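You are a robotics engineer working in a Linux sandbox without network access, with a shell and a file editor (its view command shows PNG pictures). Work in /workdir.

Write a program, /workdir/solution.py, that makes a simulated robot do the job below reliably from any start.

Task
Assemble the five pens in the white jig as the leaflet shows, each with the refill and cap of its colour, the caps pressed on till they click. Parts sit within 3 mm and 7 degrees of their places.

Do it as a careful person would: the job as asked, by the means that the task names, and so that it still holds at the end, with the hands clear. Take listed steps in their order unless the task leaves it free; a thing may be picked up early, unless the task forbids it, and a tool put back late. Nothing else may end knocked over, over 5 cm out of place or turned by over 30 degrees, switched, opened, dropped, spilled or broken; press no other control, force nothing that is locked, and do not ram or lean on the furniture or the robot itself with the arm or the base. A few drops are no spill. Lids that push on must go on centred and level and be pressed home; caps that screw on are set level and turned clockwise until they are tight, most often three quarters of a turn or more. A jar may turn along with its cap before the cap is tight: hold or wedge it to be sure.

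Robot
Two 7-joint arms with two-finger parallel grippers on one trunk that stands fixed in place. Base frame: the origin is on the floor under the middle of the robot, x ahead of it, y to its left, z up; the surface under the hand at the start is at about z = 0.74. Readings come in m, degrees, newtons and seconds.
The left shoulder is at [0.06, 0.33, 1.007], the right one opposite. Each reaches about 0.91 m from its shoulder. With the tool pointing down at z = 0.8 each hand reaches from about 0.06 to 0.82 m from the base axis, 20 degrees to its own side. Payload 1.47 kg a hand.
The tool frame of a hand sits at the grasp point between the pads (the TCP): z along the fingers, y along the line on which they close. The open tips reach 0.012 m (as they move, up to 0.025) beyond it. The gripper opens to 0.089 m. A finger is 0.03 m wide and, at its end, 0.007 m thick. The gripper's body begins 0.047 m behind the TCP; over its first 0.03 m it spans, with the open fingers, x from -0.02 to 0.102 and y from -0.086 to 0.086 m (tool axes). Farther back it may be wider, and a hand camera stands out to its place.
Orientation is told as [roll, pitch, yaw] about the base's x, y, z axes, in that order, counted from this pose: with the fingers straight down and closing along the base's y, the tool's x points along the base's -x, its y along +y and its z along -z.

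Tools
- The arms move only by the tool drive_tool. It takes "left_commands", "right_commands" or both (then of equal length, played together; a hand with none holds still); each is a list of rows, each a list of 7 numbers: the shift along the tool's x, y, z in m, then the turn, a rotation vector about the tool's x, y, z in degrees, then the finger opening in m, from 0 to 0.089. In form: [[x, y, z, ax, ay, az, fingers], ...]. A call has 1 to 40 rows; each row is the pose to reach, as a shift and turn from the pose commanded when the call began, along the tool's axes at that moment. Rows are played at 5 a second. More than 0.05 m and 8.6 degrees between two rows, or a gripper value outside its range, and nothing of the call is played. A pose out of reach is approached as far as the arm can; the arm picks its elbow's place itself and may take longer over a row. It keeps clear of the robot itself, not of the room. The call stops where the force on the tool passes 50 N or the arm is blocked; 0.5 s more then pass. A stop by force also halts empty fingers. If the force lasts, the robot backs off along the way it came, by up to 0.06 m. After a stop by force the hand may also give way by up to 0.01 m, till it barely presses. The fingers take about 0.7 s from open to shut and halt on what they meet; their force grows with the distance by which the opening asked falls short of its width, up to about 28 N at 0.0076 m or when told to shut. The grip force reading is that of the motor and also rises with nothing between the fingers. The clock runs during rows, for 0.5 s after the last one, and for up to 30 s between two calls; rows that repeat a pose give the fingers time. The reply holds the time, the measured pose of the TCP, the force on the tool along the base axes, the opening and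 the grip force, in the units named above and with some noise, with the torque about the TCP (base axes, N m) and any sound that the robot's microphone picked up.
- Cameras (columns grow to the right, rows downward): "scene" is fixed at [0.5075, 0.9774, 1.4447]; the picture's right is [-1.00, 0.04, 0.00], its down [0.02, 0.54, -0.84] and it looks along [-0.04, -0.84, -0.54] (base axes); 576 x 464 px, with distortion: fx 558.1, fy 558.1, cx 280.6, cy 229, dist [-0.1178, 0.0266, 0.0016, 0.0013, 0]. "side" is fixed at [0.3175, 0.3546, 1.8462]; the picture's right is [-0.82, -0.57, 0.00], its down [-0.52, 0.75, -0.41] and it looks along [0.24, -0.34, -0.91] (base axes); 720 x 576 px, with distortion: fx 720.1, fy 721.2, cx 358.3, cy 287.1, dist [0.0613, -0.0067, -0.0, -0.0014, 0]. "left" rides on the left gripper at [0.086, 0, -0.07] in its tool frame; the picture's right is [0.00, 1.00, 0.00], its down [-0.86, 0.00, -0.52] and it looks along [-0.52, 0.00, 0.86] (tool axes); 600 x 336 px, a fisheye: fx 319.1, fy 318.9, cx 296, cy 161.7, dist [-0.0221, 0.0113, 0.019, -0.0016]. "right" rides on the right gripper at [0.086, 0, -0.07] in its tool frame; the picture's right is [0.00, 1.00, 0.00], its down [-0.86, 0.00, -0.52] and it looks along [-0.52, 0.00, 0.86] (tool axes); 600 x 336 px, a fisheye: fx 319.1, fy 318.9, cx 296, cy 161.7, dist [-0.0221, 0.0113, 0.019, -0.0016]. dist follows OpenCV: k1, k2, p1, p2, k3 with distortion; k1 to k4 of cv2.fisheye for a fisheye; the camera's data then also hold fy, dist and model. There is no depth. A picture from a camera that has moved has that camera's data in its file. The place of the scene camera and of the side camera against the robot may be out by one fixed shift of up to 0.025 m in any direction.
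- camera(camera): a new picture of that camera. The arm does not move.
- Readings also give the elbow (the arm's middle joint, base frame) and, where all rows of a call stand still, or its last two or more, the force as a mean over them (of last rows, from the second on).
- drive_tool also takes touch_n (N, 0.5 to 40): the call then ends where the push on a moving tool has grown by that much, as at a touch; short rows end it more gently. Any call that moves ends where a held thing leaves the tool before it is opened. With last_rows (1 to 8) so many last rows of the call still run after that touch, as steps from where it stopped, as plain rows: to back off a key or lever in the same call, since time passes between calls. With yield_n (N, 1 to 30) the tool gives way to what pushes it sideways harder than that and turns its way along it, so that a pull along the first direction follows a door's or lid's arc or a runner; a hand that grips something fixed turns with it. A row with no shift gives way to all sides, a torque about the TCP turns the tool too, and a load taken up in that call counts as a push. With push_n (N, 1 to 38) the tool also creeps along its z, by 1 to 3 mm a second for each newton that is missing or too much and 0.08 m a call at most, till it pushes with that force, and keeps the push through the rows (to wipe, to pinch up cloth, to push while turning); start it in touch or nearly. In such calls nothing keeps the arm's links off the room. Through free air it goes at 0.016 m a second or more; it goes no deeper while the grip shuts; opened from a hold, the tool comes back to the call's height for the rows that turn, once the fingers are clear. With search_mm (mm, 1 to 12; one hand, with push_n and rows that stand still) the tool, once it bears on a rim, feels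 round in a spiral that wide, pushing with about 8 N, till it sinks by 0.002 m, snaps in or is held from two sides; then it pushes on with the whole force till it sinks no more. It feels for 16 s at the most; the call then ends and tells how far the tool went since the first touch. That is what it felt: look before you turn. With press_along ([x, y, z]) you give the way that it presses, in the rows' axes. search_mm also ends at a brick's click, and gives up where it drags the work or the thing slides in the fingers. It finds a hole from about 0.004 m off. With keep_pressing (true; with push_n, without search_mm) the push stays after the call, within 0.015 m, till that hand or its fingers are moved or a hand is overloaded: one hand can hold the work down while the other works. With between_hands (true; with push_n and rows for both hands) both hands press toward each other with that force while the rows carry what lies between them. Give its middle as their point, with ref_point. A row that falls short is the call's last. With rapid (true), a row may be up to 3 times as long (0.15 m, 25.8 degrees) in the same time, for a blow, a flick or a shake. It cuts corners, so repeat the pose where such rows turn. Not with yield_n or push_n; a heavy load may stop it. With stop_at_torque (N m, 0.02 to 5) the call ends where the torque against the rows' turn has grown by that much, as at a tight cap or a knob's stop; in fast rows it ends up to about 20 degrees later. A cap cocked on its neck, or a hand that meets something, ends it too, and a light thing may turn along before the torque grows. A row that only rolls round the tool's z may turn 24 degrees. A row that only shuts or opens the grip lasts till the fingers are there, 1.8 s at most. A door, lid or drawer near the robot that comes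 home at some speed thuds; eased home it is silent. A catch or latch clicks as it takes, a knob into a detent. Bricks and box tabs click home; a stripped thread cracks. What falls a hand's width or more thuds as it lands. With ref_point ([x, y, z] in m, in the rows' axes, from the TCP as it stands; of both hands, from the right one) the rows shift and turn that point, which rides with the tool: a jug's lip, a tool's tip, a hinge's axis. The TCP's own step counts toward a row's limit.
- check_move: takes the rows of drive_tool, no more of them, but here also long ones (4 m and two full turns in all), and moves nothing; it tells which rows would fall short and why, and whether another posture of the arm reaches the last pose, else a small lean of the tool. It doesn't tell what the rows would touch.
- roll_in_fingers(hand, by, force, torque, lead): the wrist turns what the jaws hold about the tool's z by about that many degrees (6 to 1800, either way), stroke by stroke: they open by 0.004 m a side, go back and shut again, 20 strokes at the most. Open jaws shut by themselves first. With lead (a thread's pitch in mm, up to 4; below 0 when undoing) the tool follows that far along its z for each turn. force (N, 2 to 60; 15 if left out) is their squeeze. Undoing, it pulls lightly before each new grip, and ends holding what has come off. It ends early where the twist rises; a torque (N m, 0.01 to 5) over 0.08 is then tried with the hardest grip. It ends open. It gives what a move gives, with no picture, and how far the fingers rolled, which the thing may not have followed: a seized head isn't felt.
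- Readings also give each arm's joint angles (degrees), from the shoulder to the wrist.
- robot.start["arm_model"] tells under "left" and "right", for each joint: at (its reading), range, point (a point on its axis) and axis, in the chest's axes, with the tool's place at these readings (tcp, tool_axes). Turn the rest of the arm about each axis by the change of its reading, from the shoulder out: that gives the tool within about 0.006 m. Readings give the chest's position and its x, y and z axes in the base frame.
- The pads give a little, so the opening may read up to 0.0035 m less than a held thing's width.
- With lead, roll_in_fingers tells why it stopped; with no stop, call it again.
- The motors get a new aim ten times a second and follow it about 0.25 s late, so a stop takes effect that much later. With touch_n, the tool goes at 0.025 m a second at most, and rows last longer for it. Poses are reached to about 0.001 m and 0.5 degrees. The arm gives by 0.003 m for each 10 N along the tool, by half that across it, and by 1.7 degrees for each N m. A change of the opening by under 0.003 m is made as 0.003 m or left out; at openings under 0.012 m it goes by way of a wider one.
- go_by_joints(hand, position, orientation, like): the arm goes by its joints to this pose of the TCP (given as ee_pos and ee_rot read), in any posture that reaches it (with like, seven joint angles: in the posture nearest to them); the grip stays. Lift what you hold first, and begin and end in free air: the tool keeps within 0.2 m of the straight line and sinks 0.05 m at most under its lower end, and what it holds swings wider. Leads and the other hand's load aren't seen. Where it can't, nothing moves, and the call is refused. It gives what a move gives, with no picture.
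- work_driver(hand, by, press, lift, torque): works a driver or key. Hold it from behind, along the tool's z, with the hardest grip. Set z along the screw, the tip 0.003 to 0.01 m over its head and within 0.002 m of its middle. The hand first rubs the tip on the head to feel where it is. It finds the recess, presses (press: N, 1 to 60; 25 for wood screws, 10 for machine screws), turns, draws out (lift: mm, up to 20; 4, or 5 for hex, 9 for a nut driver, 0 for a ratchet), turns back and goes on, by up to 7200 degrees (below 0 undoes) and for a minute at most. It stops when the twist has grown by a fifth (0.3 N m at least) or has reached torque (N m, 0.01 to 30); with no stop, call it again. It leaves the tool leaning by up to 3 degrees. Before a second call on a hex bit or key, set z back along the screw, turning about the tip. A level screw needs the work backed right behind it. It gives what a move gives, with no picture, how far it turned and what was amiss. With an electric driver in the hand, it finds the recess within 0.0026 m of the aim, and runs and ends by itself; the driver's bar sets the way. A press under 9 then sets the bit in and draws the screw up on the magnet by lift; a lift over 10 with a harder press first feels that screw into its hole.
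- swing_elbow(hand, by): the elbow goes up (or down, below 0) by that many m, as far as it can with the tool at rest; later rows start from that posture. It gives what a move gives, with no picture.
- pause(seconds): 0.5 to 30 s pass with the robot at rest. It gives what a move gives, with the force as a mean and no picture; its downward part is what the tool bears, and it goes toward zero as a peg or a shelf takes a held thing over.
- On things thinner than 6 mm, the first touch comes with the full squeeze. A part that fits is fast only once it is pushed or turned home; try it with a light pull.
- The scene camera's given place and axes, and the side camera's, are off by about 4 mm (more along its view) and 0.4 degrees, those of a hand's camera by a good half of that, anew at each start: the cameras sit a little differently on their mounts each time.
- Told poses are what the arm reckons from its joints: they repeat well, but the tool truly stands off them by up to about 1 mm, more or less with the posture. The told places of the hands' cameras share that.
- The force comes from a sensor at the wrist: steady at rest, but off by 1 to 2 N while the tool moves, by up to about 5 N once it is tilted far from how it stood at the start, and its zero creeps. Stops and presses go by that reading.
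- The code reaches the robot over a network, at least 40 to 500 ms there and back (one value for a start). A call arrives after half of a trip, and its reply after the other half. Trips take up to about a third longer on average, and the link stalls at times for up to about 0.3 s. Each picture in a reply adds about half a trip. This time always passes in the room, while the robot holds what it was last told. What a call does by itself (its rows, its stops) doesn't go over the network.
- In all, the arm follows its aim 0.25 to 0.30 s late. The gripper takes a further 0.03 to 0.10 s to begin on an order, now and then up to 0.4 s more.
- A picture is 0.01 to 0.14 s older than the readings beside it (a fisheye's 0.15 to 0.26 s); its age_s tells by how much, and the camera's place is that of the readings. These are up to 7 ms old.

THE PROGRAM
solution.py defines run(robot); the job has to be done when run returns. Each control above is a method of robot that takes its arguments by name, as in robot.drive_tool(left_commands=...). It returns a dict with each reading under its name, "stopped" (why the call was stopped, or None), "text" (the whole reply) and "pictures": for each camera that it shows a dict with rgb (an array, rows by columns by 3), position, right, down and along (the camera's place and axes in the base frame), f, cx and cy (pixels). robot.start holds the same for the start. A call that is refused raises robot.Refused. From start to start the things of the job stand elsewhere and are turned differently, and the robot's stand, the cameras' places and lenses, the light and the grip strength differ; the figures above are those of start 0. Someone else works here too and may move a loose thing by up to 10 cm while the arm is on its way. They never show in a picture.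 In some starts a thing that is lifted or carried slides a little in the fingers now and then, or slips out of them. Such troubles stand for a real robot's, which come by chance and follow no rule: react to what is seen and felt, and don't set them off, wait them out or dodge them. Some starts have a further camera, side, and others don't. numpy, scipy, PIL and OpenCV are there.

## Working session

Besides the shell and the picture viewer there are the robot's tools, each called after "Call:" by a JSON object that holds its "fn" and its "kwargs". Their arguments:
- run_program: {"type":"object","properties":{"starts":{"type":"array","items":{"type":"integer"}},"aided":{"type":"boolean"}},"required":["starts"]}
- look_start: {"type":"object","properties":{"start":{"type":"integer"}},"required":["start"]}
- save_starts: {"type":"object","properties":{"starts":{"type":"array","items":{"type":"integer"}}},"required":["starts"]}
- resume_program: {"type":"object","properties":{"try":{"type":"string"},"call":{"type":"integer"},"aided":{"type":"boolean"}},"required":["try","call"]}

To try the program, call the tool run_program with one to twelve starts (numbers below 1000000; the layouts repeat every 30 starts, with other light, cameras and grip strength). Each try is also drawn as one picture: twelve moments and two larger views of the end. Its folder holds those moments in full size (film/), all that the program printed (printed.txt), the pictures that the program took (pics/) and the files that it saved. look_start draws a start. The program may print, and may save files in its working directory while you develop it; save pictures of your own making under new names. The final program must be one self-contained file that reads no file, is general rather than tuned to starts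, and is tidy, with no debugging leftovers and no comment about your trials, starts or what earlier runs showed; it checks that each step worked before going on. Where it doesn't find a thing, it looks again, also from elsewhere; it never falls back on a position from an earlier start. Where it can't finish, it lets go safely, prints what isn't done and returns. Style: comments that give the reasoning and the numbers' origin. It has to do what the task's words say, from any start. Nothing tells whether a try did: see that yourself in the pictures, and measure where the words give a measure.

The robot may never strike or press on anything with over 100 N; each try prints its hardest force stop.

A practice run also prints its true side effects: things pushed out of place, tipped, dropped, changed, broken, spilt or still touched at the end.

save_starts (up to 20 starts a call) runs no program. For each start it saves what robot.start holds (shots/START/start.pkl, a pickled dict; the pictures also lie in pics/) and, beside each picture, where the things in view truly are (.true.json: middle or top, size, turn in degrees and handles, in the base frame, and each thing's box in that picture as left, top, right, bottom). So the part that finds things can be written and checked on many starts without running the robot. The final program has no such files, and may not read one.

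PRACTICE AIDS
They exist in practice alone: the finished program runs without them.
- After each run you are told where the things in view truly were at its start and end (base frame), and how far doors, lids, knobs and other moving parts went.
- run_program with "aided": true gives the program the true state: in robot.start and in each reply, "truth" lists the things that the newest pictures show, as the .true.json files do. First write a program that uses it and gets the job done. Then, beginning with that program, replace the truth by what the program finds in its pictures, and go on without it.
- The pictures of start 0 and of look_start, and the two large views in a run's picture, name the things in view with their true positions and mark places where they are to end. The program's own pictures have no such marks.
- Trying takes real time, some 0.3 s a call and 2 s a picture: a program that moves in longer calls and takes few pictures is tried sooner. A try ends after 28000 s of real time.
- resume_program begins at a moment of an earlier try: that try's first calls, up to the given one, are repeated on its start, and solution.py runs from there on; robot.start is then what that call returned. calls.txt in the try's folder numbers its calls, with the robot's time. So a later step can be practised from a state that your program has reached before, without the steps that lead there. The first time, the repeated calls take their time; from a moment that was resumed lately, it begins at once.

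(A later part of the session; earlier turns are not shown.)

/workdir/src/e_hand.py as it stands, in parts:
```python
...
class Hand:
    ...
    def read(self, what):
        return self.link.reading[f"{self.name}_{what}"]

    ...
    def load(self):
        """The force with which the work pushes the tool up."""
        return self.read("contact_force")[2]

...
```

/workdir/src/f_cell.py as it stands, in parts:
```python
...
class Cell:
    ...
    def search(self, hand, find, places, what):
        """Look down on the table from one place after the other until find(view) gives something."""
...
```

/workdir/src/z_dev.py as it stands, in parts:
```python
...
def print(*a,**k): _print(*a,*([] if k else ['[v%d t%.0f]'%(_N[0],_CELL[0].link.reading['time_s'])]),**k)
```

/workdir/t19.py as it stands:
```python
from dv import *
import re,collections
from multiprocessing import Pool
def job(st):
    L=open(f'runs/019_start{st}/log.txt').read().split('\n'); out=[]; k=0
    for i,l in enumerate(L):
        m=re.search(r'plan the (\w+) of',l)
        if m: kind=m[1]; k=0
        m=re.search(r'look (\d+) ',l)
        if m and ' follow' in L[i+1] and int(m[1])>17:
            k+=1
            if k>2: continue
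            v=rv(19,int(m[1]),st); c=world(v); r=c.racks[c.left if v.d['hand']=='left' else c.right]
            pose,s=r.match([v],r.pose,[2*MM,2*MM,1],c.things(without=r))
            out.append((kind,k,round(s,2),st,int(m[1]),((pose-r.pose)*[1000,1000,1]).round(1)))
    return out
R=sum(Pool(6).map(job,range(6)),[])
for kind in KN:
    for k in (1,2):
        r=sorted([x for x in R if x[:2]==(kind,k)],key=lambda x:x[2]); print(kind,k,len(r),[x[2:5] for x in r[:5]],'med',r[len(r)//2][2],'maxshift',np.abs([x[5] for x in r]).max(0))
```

```bash
cd /workdir && sed -i 's/out=\[\]; k=0/out=[]; k=9; kind=None/; s/Pool(6)/Pool(2)/' t19.py && OMP_NUM_THREADS=1 python3 t19.py; sed -n 1,110p runs/019_start0/log.txt | cut -c1-200
```

```text
barrel 1 30 [(0.68, 3, 35), (0.69, 2, 35), (0.71, 3, 31), (0.72, 0, 31), (0.72, 4, 35)] med 0.82 maxshift [1.2 1.7 0.5]
barrel 2 30 [(0.57, 3, 32), (0.58, 0, 28), (0.6, 0, 32), (0.6, 3, 36), (0.65, 2, 36)] med 0.73 maxshift [0.7 0.9 0.7]
refill 1 55 [(0.48, 5, 57), (0.48, 5, 125), (0.49, 5, 107), (0.5, 5, 51), (0.51, 5, 39)] med 0.68 maxshift [1.3 2.3 1.4]
refill 2 55 [(0.39, 5, 70), (0.4, 1, 40), (0.4, 1, 64), (0.4, 5, 76), (0.4, 5, 82)] med 0.46 maxshift [2.2 1.5 0.7]
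ring 1 28 [(0.73, 2, 71), (0.77, 2, 67), (0.82, 5, 147), (0.83, 2, 75), (0.84, 2, 63)] med 0.96 maxshift [0.6 1.  0.2]
ring 2 28 [(0.76, 2, 72), (0.79, 2, 68), (0.81, 5, 148), (0.82, 2, 64), (0.85, 2, 60)] med 0.95 maxshift [0.6 0.6 0.1]
cap 1 28 [(0.69, 4, 96), (0.71, 0, 96), (0.73, 1, 161), (0.74, 3, 96), (0.78, 3, 80)] med 0.83 maxshift [1.  1.7 0.3]
cap 2 28 [(0.73, 3, 81), (0.77, 1, 146), (0.78, 1, 162), (0.79, 0, 97), (0.79, 3, 89)] med 0.82 maxshift [0.8 0.4 0.2]
   1.7      . go 0 {} [0.3598, 0.3991, 1.06] [-0.1, 0.0, -12.1] F [-0.1, -0.7, -0.3] op 0.0887 J [-23 -34   7 132   4  82 150]  
   3.9      . go 0 {} [0.3592, -0.4002, 1.0596] [0.1, 0.0, -37.9] F [0.1, 0.3, -0.1] op 0.0887 J [   0  -34  -10  132   -6   82 -149]  
   7.4      . dr 14 {} [0.5318, -0.0406, 1.0193] [0.1, 0.2, -0.2] F [-0.1, 0.0, 0.1] op 0.0887 J [  22   15   11   89   -3   76 -146]  
   8.7      . dr 3 {} [0.5305, -0.0395, 1.0206] [0.0, -0.3, -0.2] F [0.0, -0.2, 0.0] op 0.0887 J [  22   15   11   90   -3   75 -146]  
   8.7    look 1 right [ 0.5305 -0.0395  1.0206] [0.0, -0.3, -0.2]
  11.3      . dr 6 {} [0.6195, -0.0307, 0.9196] [-0.1, 0.3, 20.5] F [0.1, 0.0, -0.1] op 0.0887 J [  20   36   12   75   -8   70 -168]  
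  11.3    look 2 right [ 0.6195 -0.0307  0.9196] [-0.1, 0.3, 20.5]
  14.1      . dr 9 {} [0.6198, -0.0305, 0.9202] [-0.1, 0.0, -25.0] F [0.0, 0.0, 0.0] op 0.0887 J [  24   35    6   76   -4   69 -125]  
  14.1    look 3 right [ 0.6198 -0.0305  0.9202] [-0.1, 0.0, -25.0]
  16.7      . dr 8 {} [0.6199, -0.0303, 0.92] [0.2, -0.2, -69.9] F [-0.1, 0.1, 0.2] op 0.0887 J [ 29  35  -1  76   0  69 -82]  
  16.7    look 4 right [ 0.6199 -0.0303  0.92  ] [0.2, -0.2, -69.9]
  20.1      . dr 12 {} [0.5936, -0.045, 1.0097] [0.2, 0.0, 0.1] F [0.1, 0.2, 0.2] op 0.0887 J [  20   27   12   74   -5   79 -149]  
  20.1    look 5 right [ 0.5936 -0.045   1.0097] [0.2, 0.0, 0.1]
  22.5      . dr 7 {} [0.6195, -0.0299, 0.8901] [0.2, -24.9, 20.1] F [0.1, 0.2, 0.7] op 0.0887 J [  20   22    9  110  -16   24 -159]  
  22.5    look 6 right [ 0.6195 -0.0299  0.8901] [0.2, -24.9, 20.1]
  24.7      . dr 6 {} [0.6193, -0.0301, 0.8898] [-0.3, -0.1, 20.2] F [0.1, 0.0, 0.1] op 0.0887 J [  19   37   13   79   -9   65 -167]  
  24.7    look 7 right [ 0.6193 -0.0301  0.8898] [-0.3, -0.1, 20.2]
  24.7 calibrate -> [[ 37.023   57.2384 127.4452] [124.6487  34.8314  38.4965] [ 27.7958  78.8545  46.9084] [ 28.3353  28.8572  30.8848] [138.5619  67.4499  21.5136]] ('[-0.001   0.0012 -0.0059  0.228
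  28.6      . dr 8 {} [0.6198, -0.0303, 0.9799] [0.1, -0.3, 20.2] F [0.3, 0.2, 0.0] op 0.0887 J [  19   34   14   68   -8   78 -168]  
  31.1      . dr 9 {} [0.5008, -0.2202, 1.0411] [0.1, 0.5, 0.1] F [0.1, 0.2, 0.0] op 0.0887 J [   5   -5    9  110    1   75 -167]  
  31.1    look 8 right [ 0.5008 -0.2202  1.0411] [0.1, 0.5, 0.1]
  31.1 find -> True [ 0.5867 -0.2296 -1.8407] (1.7s)
  35.4      . dr 8 {} [0.5726, -0.2158, 0.9598] [0.2, -0.3, -45.0] F [0.3, 0.3, 0.1] op 0.0887 J [   6   11    8  105   -2   64 -121]  
  35.4    look 9 right [ 0.5726 -0.2158  0.9598] [0.2, -0.3, -45.0]
  35.4 follow -> True [ 0.5871 -0.2295 -1.7112] (0.3s)
  35.4 read_colours -> None [0, 1, 2, 3, 4, 2, 4, 0, 1, 3] (0.0s)
  37.7      . dr 5 {} [0.5725, -0.2159, 1.0007] [0.2, -0.3, -45.0] F [0.1, 0.1, -0.1] op 0.0887 J [   5    9    8  100   -2   70 -121]  
  39.6      . go 0 {} [0.3596, -0.3999, 1.0598] [0.1, 0.0, -38.5] F [0.1, 0.0, 0.0] op 0.0887 J [   0  -34  -10  132   -6   82 -149]  
  43.1      . dr 14 {} [0.531, 0.0403, 1.0181] [0.1, 0.1, -41.6] F [-0.1, -0.6, 0.1] op 0.0887 J [  9  16  27  90  -8  76 175]  
  44.5      . dr 3 {} [0.5297, 0.0402, 1.0203] [0.1, 0.1, -41.6] F [0.0, -0.2, 0.0] op 0.0887 J [  9  16  27  90  -8  76 175]  
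  44.5    look 10 left [0.5297 0.0402 1.0203] [0.1, 0.1, -41.6]
  47.0      . dr 6 {} [0.6203, -0.009, 0.9209] [0.1, -0.1, -39.4] F [-0.1, -0.2, -0.2] op 0.0887 J [ 25  40  10  68  -7  72 175]  
  47.0    look 11 left [ 0.6203 -0.009   0.9209] [0.1, -0.1, -39.4]
  49.6      . dr 8 {} [0.619, -0.0092, 0.9194] [-0.1, 0.1, -84.0] F [0.3, -0.1, -0.4] op 0.0887 J [ 21  41  17  68 -11  73 133]  
  49.6    look 12 left [ 0.619  -0.0092  0.9194] [-0.1, 0.1, -84.0]
  52.4      . dr 9 {} [0.6195, -0.0098, 0.9201] [0.1, -0.3, -129.4] F [0.1, 0.1, -0.3] op 0.0887 J [ 17  42  24  68 -16  74  90]  
  52.4    look 13 left [ 0.6195 -0.0098  0.9201] [0.1, -0.3, -129.4]
  55.8      . dr 12 {} [0.5931, 0.0065, 1.0101] [0.2, -0.2, -59.0] F [0.2, -0.2, -0.1] op 0.0887 J [ 22  32  14  67  -7  82 156]  
  55.8    look 14 left [0.5931 0.0065 1.0101] [0.2, -0.2, -59.0]
  58.2      . dr 7 {} [0.6192, -0.0089, 0.8896] [-0.1, -24.6, -39.3] F [0.2, 0.6, 0.0] op 0.0887 J [ 21  26  10 105  -1  25 171]  
  58.2    look 15 left [ 0.6192 -0.0089  0.8896] [-0.1, -24.6, -39.3]
  60.4      . dr 6 {} [0.6191, -0.0086, 0.8901] [0.3, -0.1, -39.4] F [0.1, 0.0, -0.4] op 0.0887 J [ 28  41   4  72  -3  68 174]  
  60.4    look 16 left [ 0.6191 -0.0086  0.8901] [0.3, -0.1, -39.4]
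  60.4 calibrate -> [[ 30.6429  51.406  116.8299] [117.7889  29.5109  33.1313] [ 25.7822  76.6607  44.6382] [ 26.3181  24.6454  27.7109] [150.5176  73.9909  20.8557]] ('[-0.0015  0.0001 -0.005  -0.071
  64.2      . dr 8 {} [0.6193, -0.009, 0.9799] [-0.2, -0.3, -39.4] F [0.2, -0.4, -0.2] op 0.0887 J [ 29  39   4  59  -2  81 173]  
  66.9      . dr 10 {} [0.4987, 0.2192, 1.0411] [0.0, 0.3, -24.2] F [-0.2, -0.2, -0.3] op 0.0887 J [ 18  -5  -4 110   0  75 170]  
  66.9    look 17 left [0.4996 0.2195 1.0411] [0.0, 0.3, -24.2]
  66.9 find -> True [ 0.6328  0.2432 12.5431] (1.7s)
  70.8      . dr 6 {} [0.6148, 0.254, 0.9598] [0.3, -0.1, -30.1] F [0.4, 0.2, -0.3] op 0.0887 J [ 14  18  -6  96   2  66 156]  
  70.8    look 18 left [0.6157 0.2543 0.9598] [0.3, -0.1, -30.1]
  70.8 follow -> True [ 0.6324  0.243  12.4941] (0.3s)
  70.8 read_colours -> None [1, 3, 4, 0, 2, 3, 0, 2, 4, 1] (0.0s)
  70.8 plan the barrel of pen 2 -> (0.06796, left, Hold(foot [ 0.   0.  72.8] lean -0.0 side 0.0 st 63), 0.01, -25, -45)  (0.0s)
  73.3      . dr 6 {} [0.5479, 0.2506, 0.872] [-0.3, 0.2, -25.3] F [0.2, -0.2, 0.0] op 0.0235 J [ 15  11  -6 119   2  50 162]  
  73.3    look 19 left [0.5488 0.2509 0.872 ] [-0.3, 0.2, -25.3]
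  73.3 follow -> True [ 0.6322  0.2426 11.9732] (0.4s)
  73.3    locate the barrel of pen 2 0.77 dfoot [ 0. -0.  0.] dtop [ 0.1  0.1 -0. ] tilt 0.1 true-est [ 0.4 -0.5  0. ] tilt 0 yaw -78.0
  75.4      . dr 3 {} [0.5476, 0.2507, 0.8718] [-0.1, -0.3, -24.8] F [-0.1, -0.1, 0.2] op 0.0235 J [ 15  11  -6 120   2  49 163]  
  76.7      . dr 3 {} [0.5477, 0.2516, 0.8721] [0.2, 0.3, -24.8] F [0.3, -0.2, -0.2] op 0.0235 J [ 16  11  -7 119   1  50 164]  
  78.1      . dr 3 {} [0.5477, 0.2514, 0.872] [-0.1, -0.3, -25.3] F [0.5, 0.0, 0.2] op 0.0235 J [ 15  11  -6 120   2  49 162]  
  81.4    drive dr 13 {'touch_n': 4} [0.5482, 0.2515, 0.8184] [0.3, 0.0, -24.8] F [0.2, -0.6, 0.2] op 0.0235 J [ 16  17  -6 122   2  41 163]  
  81.4    look 20 left [0.5491 0.2518 0.8184] [0.3, 0.0, -24.8]
  81.4 follow -> True [ 0.6326  0.2429 12.313 ] (0.3s)
  81.4    locate the barrel of pen 2 0.71 dfoot [-0.  -0.1  0. ] dtop [-0.2  0.1 -0. ] tilt 0.2 true-est [ 0.2 -0.3  0. ] tilt 0 yaw -78.0
  83.2      . dr 1 {} [0.5483, 0.2515, 0.8186] [0.1, 0.4, -24.8] F [0.0, -0.5, 0.5] op 0.0139 J [ 16  17  -6 122   2  42 163]  
  83.2 pick the barrel of pen 2 -> None Hold(foot [-0.6 -0.  72.6] lean -0.6 side 0.0 st 63) (0.9s)
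  85.9      . dr 10 {} [0.5477, 0.2516, 0.9414] [-0.1, -0.1, -24.8] F [0.3, -0.3, -0.1] op 0.0139 J [ 16   6  -7 114   1  60 164]  
  89.8      . dr 16 {} [0.6355, 0.0197, 0.8867] [0.0, 0.7, -45.3] F [-0.2, -0.2, 0.0] op 0.0136 J [ 28  42   1  70  -1  69 164]  
  89.8    look 21 left [0.6364 0.02   0.8867] [0.0, 0.7, -45.3]
  89.8    locate the barrel of pen 2 0.78 dfoot [-0.   0.1  0.8] dtop [0.3 0.1 0.8] tilt 0.3 true-est [-0.3 -0.3  0.1] tilt 0 yaw -93.0
  89.8 sight_held -> None Hold(foot [-0.4  0.  71.8] lean -0.4 side 0.2 st 63) (0.1s)
  91.7      . dr 3 {} [0.6373, 0.0203, 0.8716] [0.0, 0.7, -44.8] F [0.0, 0.1, -0.3] op 0.0136 J [ 28  43   1  71  -1  67 164]  
  93.0      . dr 3 {} [0.6369, 0.0201, 0.8724] [0.0, 0.1, -44.7] F [0.0, -0.1, 0.0] op 0.0136 J [ 27  42   2  72  -2  66 164]  
  94.3      . dr 3 {} [0.6369, 0.0201, 0.8713] [0.0, 0.8, -45.3] F [-0.3, -0.1, -0.1] op 0.0136 J [ 27  43   2  71  -2  67 164]  
  98.6    drive dr 18 {'touch_n': 4} [0.6366, 0.0195, 0.8237] [0.0, 0.3, -44.8] F [0.1, 1.8, 0.3] op 0.0136 J [ 27  45   2  75  -2  60 164]  
  99.8      . dr 1 {} [0.6367, 0.0188, 0.824] [0.0, 0.3, -44.8] F [0.2, -0.4, 0.1] op 0.0235 J [ 27  45   2  75  -2  60 164]  
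 101.5      . dr 5 {} [0.6362, 0.0191, 0.8716] [0.0, 0.3, -44.8] F [0.0, -0.3, -0.2] op 0.0235 J [ 27  42   1  72  -1  66 164]  
 101.5    look 22 left [0.6371 0.0194 0.8716] [0.0, 0.3, -44.8]
 101.5    locate the barrel of pen 2 0.71 dfoot [ 0.4 -0.1 -0. ] dtop [ 0.1  0.9 -0. ] tilt 0.8 true-est [ 0.2 -0.5  0. ] tilt 1 yaw -92.0
 101.5 set_held -> None  (0.5s)
 101.5 install the barrel of pen 2 -> True  (1.4s)
 101.5 plan the barrel of pen 4 -> (1.651, left, Hold(foot [ 4.4  0.  73.7] lean 4.0 side 0.0 st 63), 0.01, -25, -50)  (0.0s)
 104.0      . dr 6 {} [0.6369, 0.0199, 0.9353] [0.0, 0.3, -44.8] F [-0.2, 0.1, -0.3] op 0.0235 J [ 28  40   1  65  -1  75 164]  
 106.9      . dr 11 {} [0.587, 0.2593, 0.8723] [0.1, -4.1, -25.1] F [0.0, -0.4, -0.5] op 0.0235 J [ 12  15  -6 115   4  46 160]  
 106.9    look 23 left [0.5879 0.2596 0.8723] [0.1, -4.1, -25.1]
 106.9 follow -> True [ 0.6323  0.2431 12.4497] (0.5s)
 106.9    locate the barrel of pen 4 0.59 dfoot [-0.  -0.1  0. ] dtop [ 0.2  0.4 -0. ] tilt 0.4 true-est [ 0.2 -0.1  0. ] tilt 0 yaw -78.0
 109.1      . dr 3 {} [0.5859, 0.2605, 0.8733] [0.1, -4.1, -25.1] F [0.2, -0.1, -0.1] op 0.0235 J [ 12  15  -6 115   4  46 160]  
 110.5      . dr 3 {} [0.5868, 0.2594, 0.8723] [-0.1, -3.7, -25.0] F [-0.5, -0.3, 0.1] op 0.0235 J [ 12  16  -6 115   4  46 160]  
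 111.8      . dr 3 {} [0.5855, 0.2604, 0.8731] [0.1, -4.1, -25.1] F [-0.4, -0.2, 0.0] op 0.0235 J [ 12  15  -6 115   4  46 160]  
 115.1    drive dr 13 {'touch_n': 4} [0.5862, 0.2608, 0.8191] [-0.4, -4.2, -25.0] F [-0.6, -0.1, -0.3] op 0.0235 J [ 12  21  -5 118   6  38 158]  
 115.1    look 24 left [0.5871 0.2611 0.8191] [-0.4, -4.2, -25.0]
 115.1 follow -> True [ 0.6324  0.2432 12.2627] (0.3s)
 115.1    locate the barrel of pen 4 0.69 dfoot [-0.  -0.1  0. ] dtop [ 0.1  0.2 -0. ] tilt 0.2 true-est [ 0.2 -0.2  0. ] tilt 0 yaw -78.0
 116.9      . dr 1 {} [0.5863, 0.2608, 0.8193] [-0.4, -4.3, -25.0] F [-0.4, 0.0, -0.4] op 0.0139 J [ 12  21  -5 118   6  38 158]  
 116.9 pick the barrel of pen 4 -> None Hold(foot [ 4.5 -0.  73.2] lean 4.3 side -0.0 st 63) (1.1s)
 119.6      . dr 10 {} [0.5872, 0.2602, 0.9424] [0.1, -4.1, -25.1] F [0.4, -0.1, -0.1] op 0.0139 J [ 13  10  -7 110   3  56 160]  
 124.2      . dr 19 {} [0.6371, -0.0592, 0.8881] [0.1, -4.5, -49.8] F [-0.1, -0.2, 0.0] op 0.0136 J [ 30  48   6  61  -4  67 166]  
 124.2    look 25 left [ 0.638  -0.0589  0.8881] [0.1, -4.5, -49.8]
 124.2    locate the barrel of pen 4 0.87 dfoot [-0.5  0.1 -0.2] dtop [ 0.1 -0.2 -0.2] tilt 0.2 true-est [ 0.5 -0.2  0.4] tilt 0 yaw -100.0
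 124.2 sight_held -> None Hold(foot [ 4.9 -0.3 73.3] lean 4.7 side 0.1 st 63) (0.1s)
 125.9      . dr 3 {} [0.6359, -0.0591, 0.8731] [0.1, -4.5, -49.8] F [0.1, -0.3, -0.3] op 0.0136 J [ 30  48   6  63  -3  65 166]  
 127.3      . dr 3 {} [0.6362, -0.0596, 0.8732] [-0.2, -4.8, -50.3] F [-0.2, -0.5, 0.0] op 0.0136 J [ 30  48   6  63  -3  64 165]  
 128.6      . dr 3 {} [0.6361, -0.0591, 0.8736] [0.1, -4.5, -49.8] F [0.1, -0.4, -0.6] op 0.0136 J [ 30  48   6  63  -3  65 166]  
 133.1    drive dr 19 {'touch_n': 4} [0.636, -0.0591, 0.8258] [-0.2, -4.8, -50.2] F [0.2, 0.2, -0.3] op 0.0136 J [ 30  51   5  66  -3  58 165]  
 134.2      . dr 1 {} [0.636, -0.0592, 0.826] [-0.2, -4.8, -50.3] F [0.0, -0.2, 0.1] op 0.0235 J [ 30  51   5  66  -3  58 165]  
 136.0      . dr 5 {} [0.6355, -0.0599, 0.8717] [0.2, -4.6, -50.3] F [-0.3, -0.2, 0.3] op 0.0235 J [ 31  48   5  63  -3  64 165]  
 136.0    look 26 left [ 0.6364 -0.0596  0.8717] [0.2, -4.6, -50.3]
 136.0    locate the barrel of pen 4 0.72 dfoot [ 0.1 -0.2 -0. ] dtop [ 0.4 -0.1 -0. ] tilt 0.1 true-est [0.3 0.  0. ] tilt 0 yaw -93.0
 136.0 set_held -> None  (0.4s)
```

```bash
cd /workdir && ls runs/019_start0 | grep -v '^v[0-9]'; sed -n 60,66p runs/019_start0/calls.txt | cut -c1-300; python3 - <<'EOF'
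import re,glob,numpy as np
T=[]
for f in glob.glob('runs/019_*/log.txt'):
    seq=[]
    for l in open(f):
        m=re.search(r'dr 3 \{\} \[(.*?)\] \[(.*?)\]',l)
        if m: seq.append(np.r_[np.array(m[1].split(','),float)*1000,np.array(m[2].split(','),float)])
        else:
            if len(seq)==3: T.append(seq)
            seq=[]
T=np.array(T); T=T[np.abs(T[:,0]-T[:,2]).max(1)<4]; print(len(T))
for a,b in ((0,1),(1,2),(0,2)): print(a,b,(T[:,a]-T[:,b]).std(0).round(2))
for f in sorted(glob.glob('runs/019_*/log.txt')):
    L=open(f).read(); print(f,L.count('sight_held'),L.count('set_held'),L.count('push the'), [l[:150] for l in L.split('\n') if 'push the' in l][:0])
EOF
```

```text
calls.txt
film
film.png
log.txt
pics
printed.txt
solution.py
60 99.8 s drive_tool
61 101.5 s drive_tool
62 101.7 s camera
63 104.0 s drive_tool
64 106.9 s drive_tool
65 107.1 s camera
66 109.1 s drive_tool
218
0 1 [0.68 0.69 0.71 0.28 0.29 0.31]
1 2 [0.67 0.73 0.72 0.34 0.32 0.35]
0 2 [0.59 0.62 0.58 0.27 0.28 0.28]
runs/019_start0/log.txt 21 20 3 []
runs/019_start1/log.txt 20 20 0 []
runs/019_start2/log.txt 22 20 0 []
runs/019_start3/log.txt 21 20 0 []
runs/019_start4/log.txt 21 20 0 []
runs/019_start5/log.txt 14 14 3 []
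```

```bash
cd /workdir && python3 - <<'EOF'
from dv import *
for st in range(5):
    fs=sorted(glob.glob(f'runs/019_start{st}/v*.pkl')); last={}
    for f in fs:
        d=pickle.load(open(f,'rb'))
        for t in d['truth']: last[t['name']]=t
    if st==0: print(last.keys())
    print(st,d['jig'])
    for k,t in last.items():
        if 'cap' in k or ('centre' in t and abs(t['centre'][1]-d['jig'][1]-0.08)<0.01 and abs(t['centre'][0]-d['jig'][0])<0.01): print('   ',t)
EOF
grep -A32 "plan the cap of pen 1" runs/019_start4/log.txt | cut -c1-190 | tail -22;  grep -B14 -A3 "set_held" runs/019_start4/log.txt | cut -c1-190 | tail -20; grep -h "locate the cap" runs/019_start[0-4]/log.txt | awk 'NR%4==0' | cut -c1-160
```

```text
dict_keys(['pen barrel', 'pen refill', 'centre ring', 'pen cap'])
0 (np.float64(0.6373165732450736), np.float64(-0.019780837809012998), np.float64(0.12353797320302902))
    {'name': 'pen cap', 'centre': [0.637, 0.059, 0.855], 'size': [0.014, 0.017, 0.061], 'yaw': -90.0, 'tilt': 2, 'foot_top_z': [0.824, 0.886]}
1 (np.float64(0.6374294790601259), np.float64(0.08079778895673169), np.float64(0.08948328214994422))
    {'name': 'pen cap', 'centre': [0.64, 0.16, 0.855], 'size': [0.014, 0.017, 0.061], 'yaw': -90.0, 'tilt': 0, 'foot_top_z': [0.824, 0.885]}
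2 (np.float64(0.5872667292344693), np.float64(0.029958986602596837), np.float64(0.3422053507858938))
    {'name': 'pen cap', 'centre': [0.588, 0.109, 0.855], 'size': [0.014, 0.017, 0.061], 'yaw': -90.0, 'tilt': 1, 'foot_top_z': [0.824, 0.886]}
3 (np.float64(0.5875532426689649), np.float64(-0.019705130879168087), np.float64(0.4147600451503385))
    {'name': 'pen cap', 'centre': [0.588, 0.059, 0.855], 'size': [0.014, 0.017, 0.061], 'yaw': -87.0, 'tilt': 2, 'foot_top_z': [0.824, 0.886]}
4 (np.float64(0.6378104210913808), np.float64(-0.06963496345531894), np.float64(0.2047265739304256))
    {'name': 'pen cap', 'centre': [0.64, 0.01, 0.855], 'size': [0.014, 0.017, 0.061], 'yaw': -91.0, 'tilt': 0, 'foot_top_z': [0.824, 0.885]}
 662.6 follow -> True [ 0.6105 -0.308  13.1253] (0.2s)
 662.6    locate the cap of pen 1 0.87 dfoot [-0.1 -0.1  0. ] dtop [ 0.   0.1 -0. ] tilt 0.2 true-est [ 0.6  0.4 -0.5] tilt 0 yaw -77.0
 664.1      . dr 1 {} [0.6157, -0.3326, 0.8008] [-0.1, -0.1, -6.7] F [-0.3, -0.2, -0.3] op 0.014 J [ -12   29   12  107   -9   44 -168]  
 664.1 pick the cap of pen 1 -> None Hold(foot [-0.6 -0.  46.8] lean 0.2 side 0.0 st 37) (0.5s)
 667.2      . dr 12 {} [0.6167, -0.333, 0.9571] [-0.1, -0.1, -6.7] F [0.0, -0.1, -0.6] op 0.014 J [ -13   18   15   97   -5   66 -170]  
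 671.7      . dr 19 {} [0.6369, 0.0107, 0.9341] [0.2, -0.1, -19.7] F [-0.2, -0.1, -0.6] op 0.014 J [  18   46   22   58  -16   78 -123]  
 671.7    look 90 right [0.6369 0.0107 0.9341] [0.2, -0.1, -19.7]
 671.7    locate the cap of pen 1 0.99 dfoot [-0.   0.5 -0.4] dtop [ 0.2  0.3 -0.4] tilt 0.5 true-est [1.3 0.1 0.6] tilt 0 yaw -91.0
 671.7 sight_held -> None Hold(foot [-0.4  0.5 47.2] lean 0.5 side -0.1 st 37) (0.0s)
 671.7    locate the ring of pen 1 1.00 dfoot [0.  0.1 0. ] dtop [0.  0.1 0. ] tilt 0.0 true-est [-0.5 -0.3  0. ] tilt 0 yaw -97.0
 671.7    locate the barrel of pen 1 0.44 dfoot [0. 0. 0.] dtop [0. 0. 0.] tilt 0.2 true-est [ 0.4 -0.3  0. ] tilt 0 yaw -106.0
 671.7    locate the refill of pen 1 1.00 dfoot [0.1 0.4 0. ] dtop [-0.2 -0.2 -0. ] tilt 0.4 true-est [ 0.5 -0.4  0. ] tilt 1 yaw -90.0
 673.5      . dr 3 {} [0.6361, 0.0097, 0.9194] [-0.1, -0.4, -19.8] F [-0.1, 0.0, -0.5] op 0.014 J [  18   46   22   61  -16   76 -122]  
 674.8      . dr 3 {} [0.6368, 0.0101, 0.9193] [-0.2, -0.4, -19.7] F [-0.1, 0.2, -0.6] op 0.014 J [  18   46   22   60  -17   76 -122]  
 676.1      . dr 3 {} [0.6354, 0.0106, 0.9193] [-0.2, -0.4, -19.7] F [0.0, 0.1, -0.5] op 0.014 J [  18   46   22   61  -16   76 -122]  
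 680.8    drive dr 20 {'touch_n': 4} [0.6377, 0.0106, 0.872] [0.4, -0.9, -20.3] F [-0.2, 0.2, 3.2] op 0.014 J [  19   47   20   67  -16   68 -122]  
 681.9    drive dr 2 {} [0.6373, 0.0103, 0.8719] [0.6, -0.4, -19.8] F [-0.1, 0.1, 5.4] op 0.014 J [  18   47   20   67  -16   68 -122]  
 683.0    drive dr 2 {} [0.6372, 0.0103, 0.8718] [-0.1, -0.5, -19.9] F [-0.2, 0.3, 7.5] op 0.014 J [  19   47   20   66  -16   69 -122]  
 684.1    drive dr 2 {} [0.6374, 0.0106, 0.8717] [0.1, -0.6, -19.4] F [-0.1, 0.0, 9.8] op 0.014 J [  19   47   20   66  -16   69 -122]  
 685.1    drive dr 2 {} [0.6371, 0.0099, 0.8717] [0.0, -0.4, -20.0] F [0.1, 0.3, 11.8] op 0.014 J [  19   47   20   66  -16   69 -122]  
 686.2    drive dr 2 {} [0.6374, 0.0104, 0.8716] [0.0, -0.5, -20.0] F [-0.3, 0.2, 14.1] op 0.014 J [  19   47   20   66  -16   69 -122]  
 687.3    drive dr 2 {} [0.6371, 0.0106, 0.8705] [0.1, -0.5, -19.5] F [-0.2, -0.1, 15.5] op 0.014 J [  19   47   20   66  -16   69 -122]  snap
 741.5      . dr 3 {} [0.6356, -0.0323, 0.935] [0.0, 0.1, -14.8] F [0.1, 0.2, -0.3] op 0.0241 J [  10   41   27   68  -18   75 -129]  
--
 770.8      . dr 2 {} [0.6379, -0.1093, 0.8714] [-0.1, -0.4, -14.6] F [-0.3, 0.3, 2.7] op 0.014 J [  -1   37   30   86  -20   62 -133]  
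 771.9    drive dr 2 {} [0.6382, -0.1104, 0.8714] [0.4, -0.2, -15.1] F [-0.1, 0.1, 5.0] op 0.014 J [  -2   37   30   86  -20   62 -133]  
 773.0    drive dr 2 {} [0.638, -0.11, 0.8713] [0.0, -0.3, -14.8] F [0.1, 0.3, 7.8] op 0.014 J [  -1   37   30   86  -20   62 -133]  
 774.0    drive dr 2 {} [0.6385, -0.1097, 0.8711] [0.1, -0.4, -14.8] F [-0.2, 0.3, 9.9] op 0.014 J [  -1   37   30   86  -20   62 -133]  
 775.1    drive dr 2 {} [0.6375, -0.1098, 0.8711] [0.2, -0.6, -14.8] F [-0.3, 0.1, 11.9] op 0.014 J [  -2   37   30   86  -20   61 -132]  
 776.2    drive dr 2 {} [0.6386, -0.1099, 0.8699] [0.0, 0.1, -14.8] F [0.0, 0.1, 13.2] op 0.014 J [  -1   38   30   85  -20   63 -133]  snap
 777.3    drive dr 2 {} [0.637, -0.1103, 0.8702] [0.0, 0.2, -14.8] F [2.4, 1.3, 5.3] op 0.014 J [  -2   37   30   86  -20   62 -133]  
 778.4      . dr 2 {} [0.6361, -0.1104, 0.8701] [-0.2, -0.2, -14.8] F [2.6, 2.3, 1.1] op 0.014 J [  -1   37   30   86  -20   62 -133]  
 778.4 press -> None  (0.0s)
 779.7      . dr 3 {} [0.6371, -0.1105, 0.8702] [-0.2, 0.1, -14.7] F [-0.1, 1.1, 2.9] op 0.014 J [  -1   38   30   86  -20   62 -133]  
 780.7      . dr 1 {} [0.6365, -0.1116, 0.8681] [-0.2, 0.1, -14.7] F [-0.3, 0.2, -0.5] op 0.0241 J [  -2   37   30   86  -20   62 -133]  
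 782.6      . dr 6 {} [0.6371, -0.1108, 0.925] [-0.2, 0.1, -14.7] F [-0.1, 0.1, -0.5] op 0.0241 J [  -1   34   31   81  -18   70 -134]  
 782.6    look 99 right [ 0.6371 -0.1108  0.925 ] [-0.2, 0.1, -14.7]
 782.6    locate the cap of pen 4 0.79 dfoot [-2.3  1.4  0. ] dtop [-2.1  1.9 -0. ] tilt 0.4 
 782.6 set_held -> None  (0.5s)
 782.6 install the cap of pen 4 -> True  (1.2s)
 785.1      . dr 7 {} [0.6373, -0.1116, 1.0002] [-0.2, 0.1, -14.7] F [-0.3, 0.2, -0.5] op 0.0241 J [   0   33   31   71  -17   81 -136]  
 788.0      . go 0 {} [0.3606, -0.3996, 1.06] [0.0, 0.0, -38.2] F [-0.1, 0.2, -0.5] op 0.0241 J [   0  -34   -9  132   -5   82 -149]  
 635.2    locate the cap of pen 3 0.94 dfoot [-1.8 -0.6  0. ] dtop [-1.7 -1.8 -0. ] tilt 1.1 
 704.0    locate the cap of pen 5 0.76 dfoot [-0.3  0.   0. ] dtop [ 0.7 -0.1 -0. ] tilt 0.9 
 766.2    locate the cap of pen 1 0.94 dfoot [-1.2 -0.1  0. ] dtop [-2.4 -0.4 -0. ] tilt 1.2 true-est [ 1.5 -0.8  0.5] tilt 2 yaw -90.0
 815.5    locate the cap of pen 2 0.77 dfoot [0.2 0.2 0. ] dtop [ 1.3 -0.2 -0. ] tilt 1.0 
 865.1    locate the cap of pen 4 0.83 dfoot [-0.4  0.5  0. ] dtop [ 1.8  0.6 -0. ] tilt 2.0 
1051.3    locate the cap of pen 3 0.89 dfoot [-1.6 -0.   0. ] dtop [-3.2 -0.2 -0. ] tilt 1.5 
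1095.8    locate the cap of pen 5 0.78 dfoot [0.1 0.1 0. ] dtop [ 1.1 -0.1 -0. ] tilt 0.9 
1141.4    locate the cap of pen 1 0.95 dfoot [ 0.4 -0.1  0. ] dtop [ 0.9 -0.2 -0. ] tilt 0.4 true-est [ 2.1 -0.5  0.5] tilt 0 yaw -90.0
1189.6    locate the cap of pen 2 0.86 dfoot [ 0.8 -0.1  0. ] dtop [ 0.9 -0.2 -0. ] tilt 0.1 
1233.5    locate the cap of pen 4 0.82 dfoot [-1.   0.3  0. ] dtop [ 0.6 -0.1 -0. ] tilt 1.5 
 558.7    locate the cap of pen 3 0.92 dfoot [ 0.1 -0.2  0.1] dtop [ 0.  -0.2  0.1] tilt 0.2 
 597.7    locate the cap of pen 5 1.00 dfoot [-0.1 -0.2 -0.5] dtop [ 0.1 -0.1 -0.5] tilt 0.3 
 638.9    locate the cap of pen 1 0.99 dfoot [-0.2 -0.1 -0.2] dtop [ 0.1 -0.1 -0.2] tilt 0.2 true-est [0.9 0.8 0.1] tilt 0 yaw -90.0
 680.5    locate the cap of pen 2 1.00 dfoot [-0.1 -0.3 -0.3] dtop [ 0.1 -0.2 -0.3] tilt 0.2 
 719.8    locate the cap of pen 4 1.00 dfoot [-0.1 -0.1  0. ] dtop [ 0.1 -0.1  0. ] tilt 0.1 
 582.3    locate the cap of pen 3 0.60 dfoot [-0.1 -0.1  0. ] dtop [-0.4  0.1 -0. ] tilt 0.4 
 624.7    locate the cap of pen 5 0.94 dfoot [ 0. -0.  0.] dtop [-0.1  0.2 -0. ] tilt 0.3 
 668.9    locate the cap of pen 1 0.77 dfoot [ 0. -0.  0.] dtop [-0.   0.1 -0. ] tilt 0.1 true-est [ 1.3  0.  -0.5] tilt 0 yaw -86.0
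 716.0    locate the cap of pen 2 0.90 dfoot [0. 0. 0.] dtop [-0.1  0.2 -0. ] tilt 0.3 
 762.4    locate the cap of pen 4 0.87 dfoot [ 0.1 -0.1  0. ] dtop [-0.   0.1 -0. ] tilt 0.2 
 576.6    locate the cap of pen 3 0.67 dfoot [-0.1 -0.1  0. ] dtop [-0.3  0.1 -0. ] tilt 0.2 
 620.6    locate the cap of pen 5 0.95 dfoot [ 0.1 -0.   0. ] dtop [-0.   0.1 -0. ] tilt 0.2 
 662.6    locate the cap of pen 1 0.87 dfoot [-0.1 -0.1  0. ] dtop [ 0.   0.1 -0. ] tilt 0.2 true-est [ 0.6  0.4 -0.5] tilt 0 yaw -77.0
 707.2    locate the cap of pen 2 0.83 dfoot [-0. -0.  0.] dtop [ 0.  0. -0.] tilt 0.1 
 752.3    locate the cap of pen 4 0.84 dfoot [ 0.  -0.1  0. ] dtop [ 0.1  0.1 -0. ] tilt 0.2 
```

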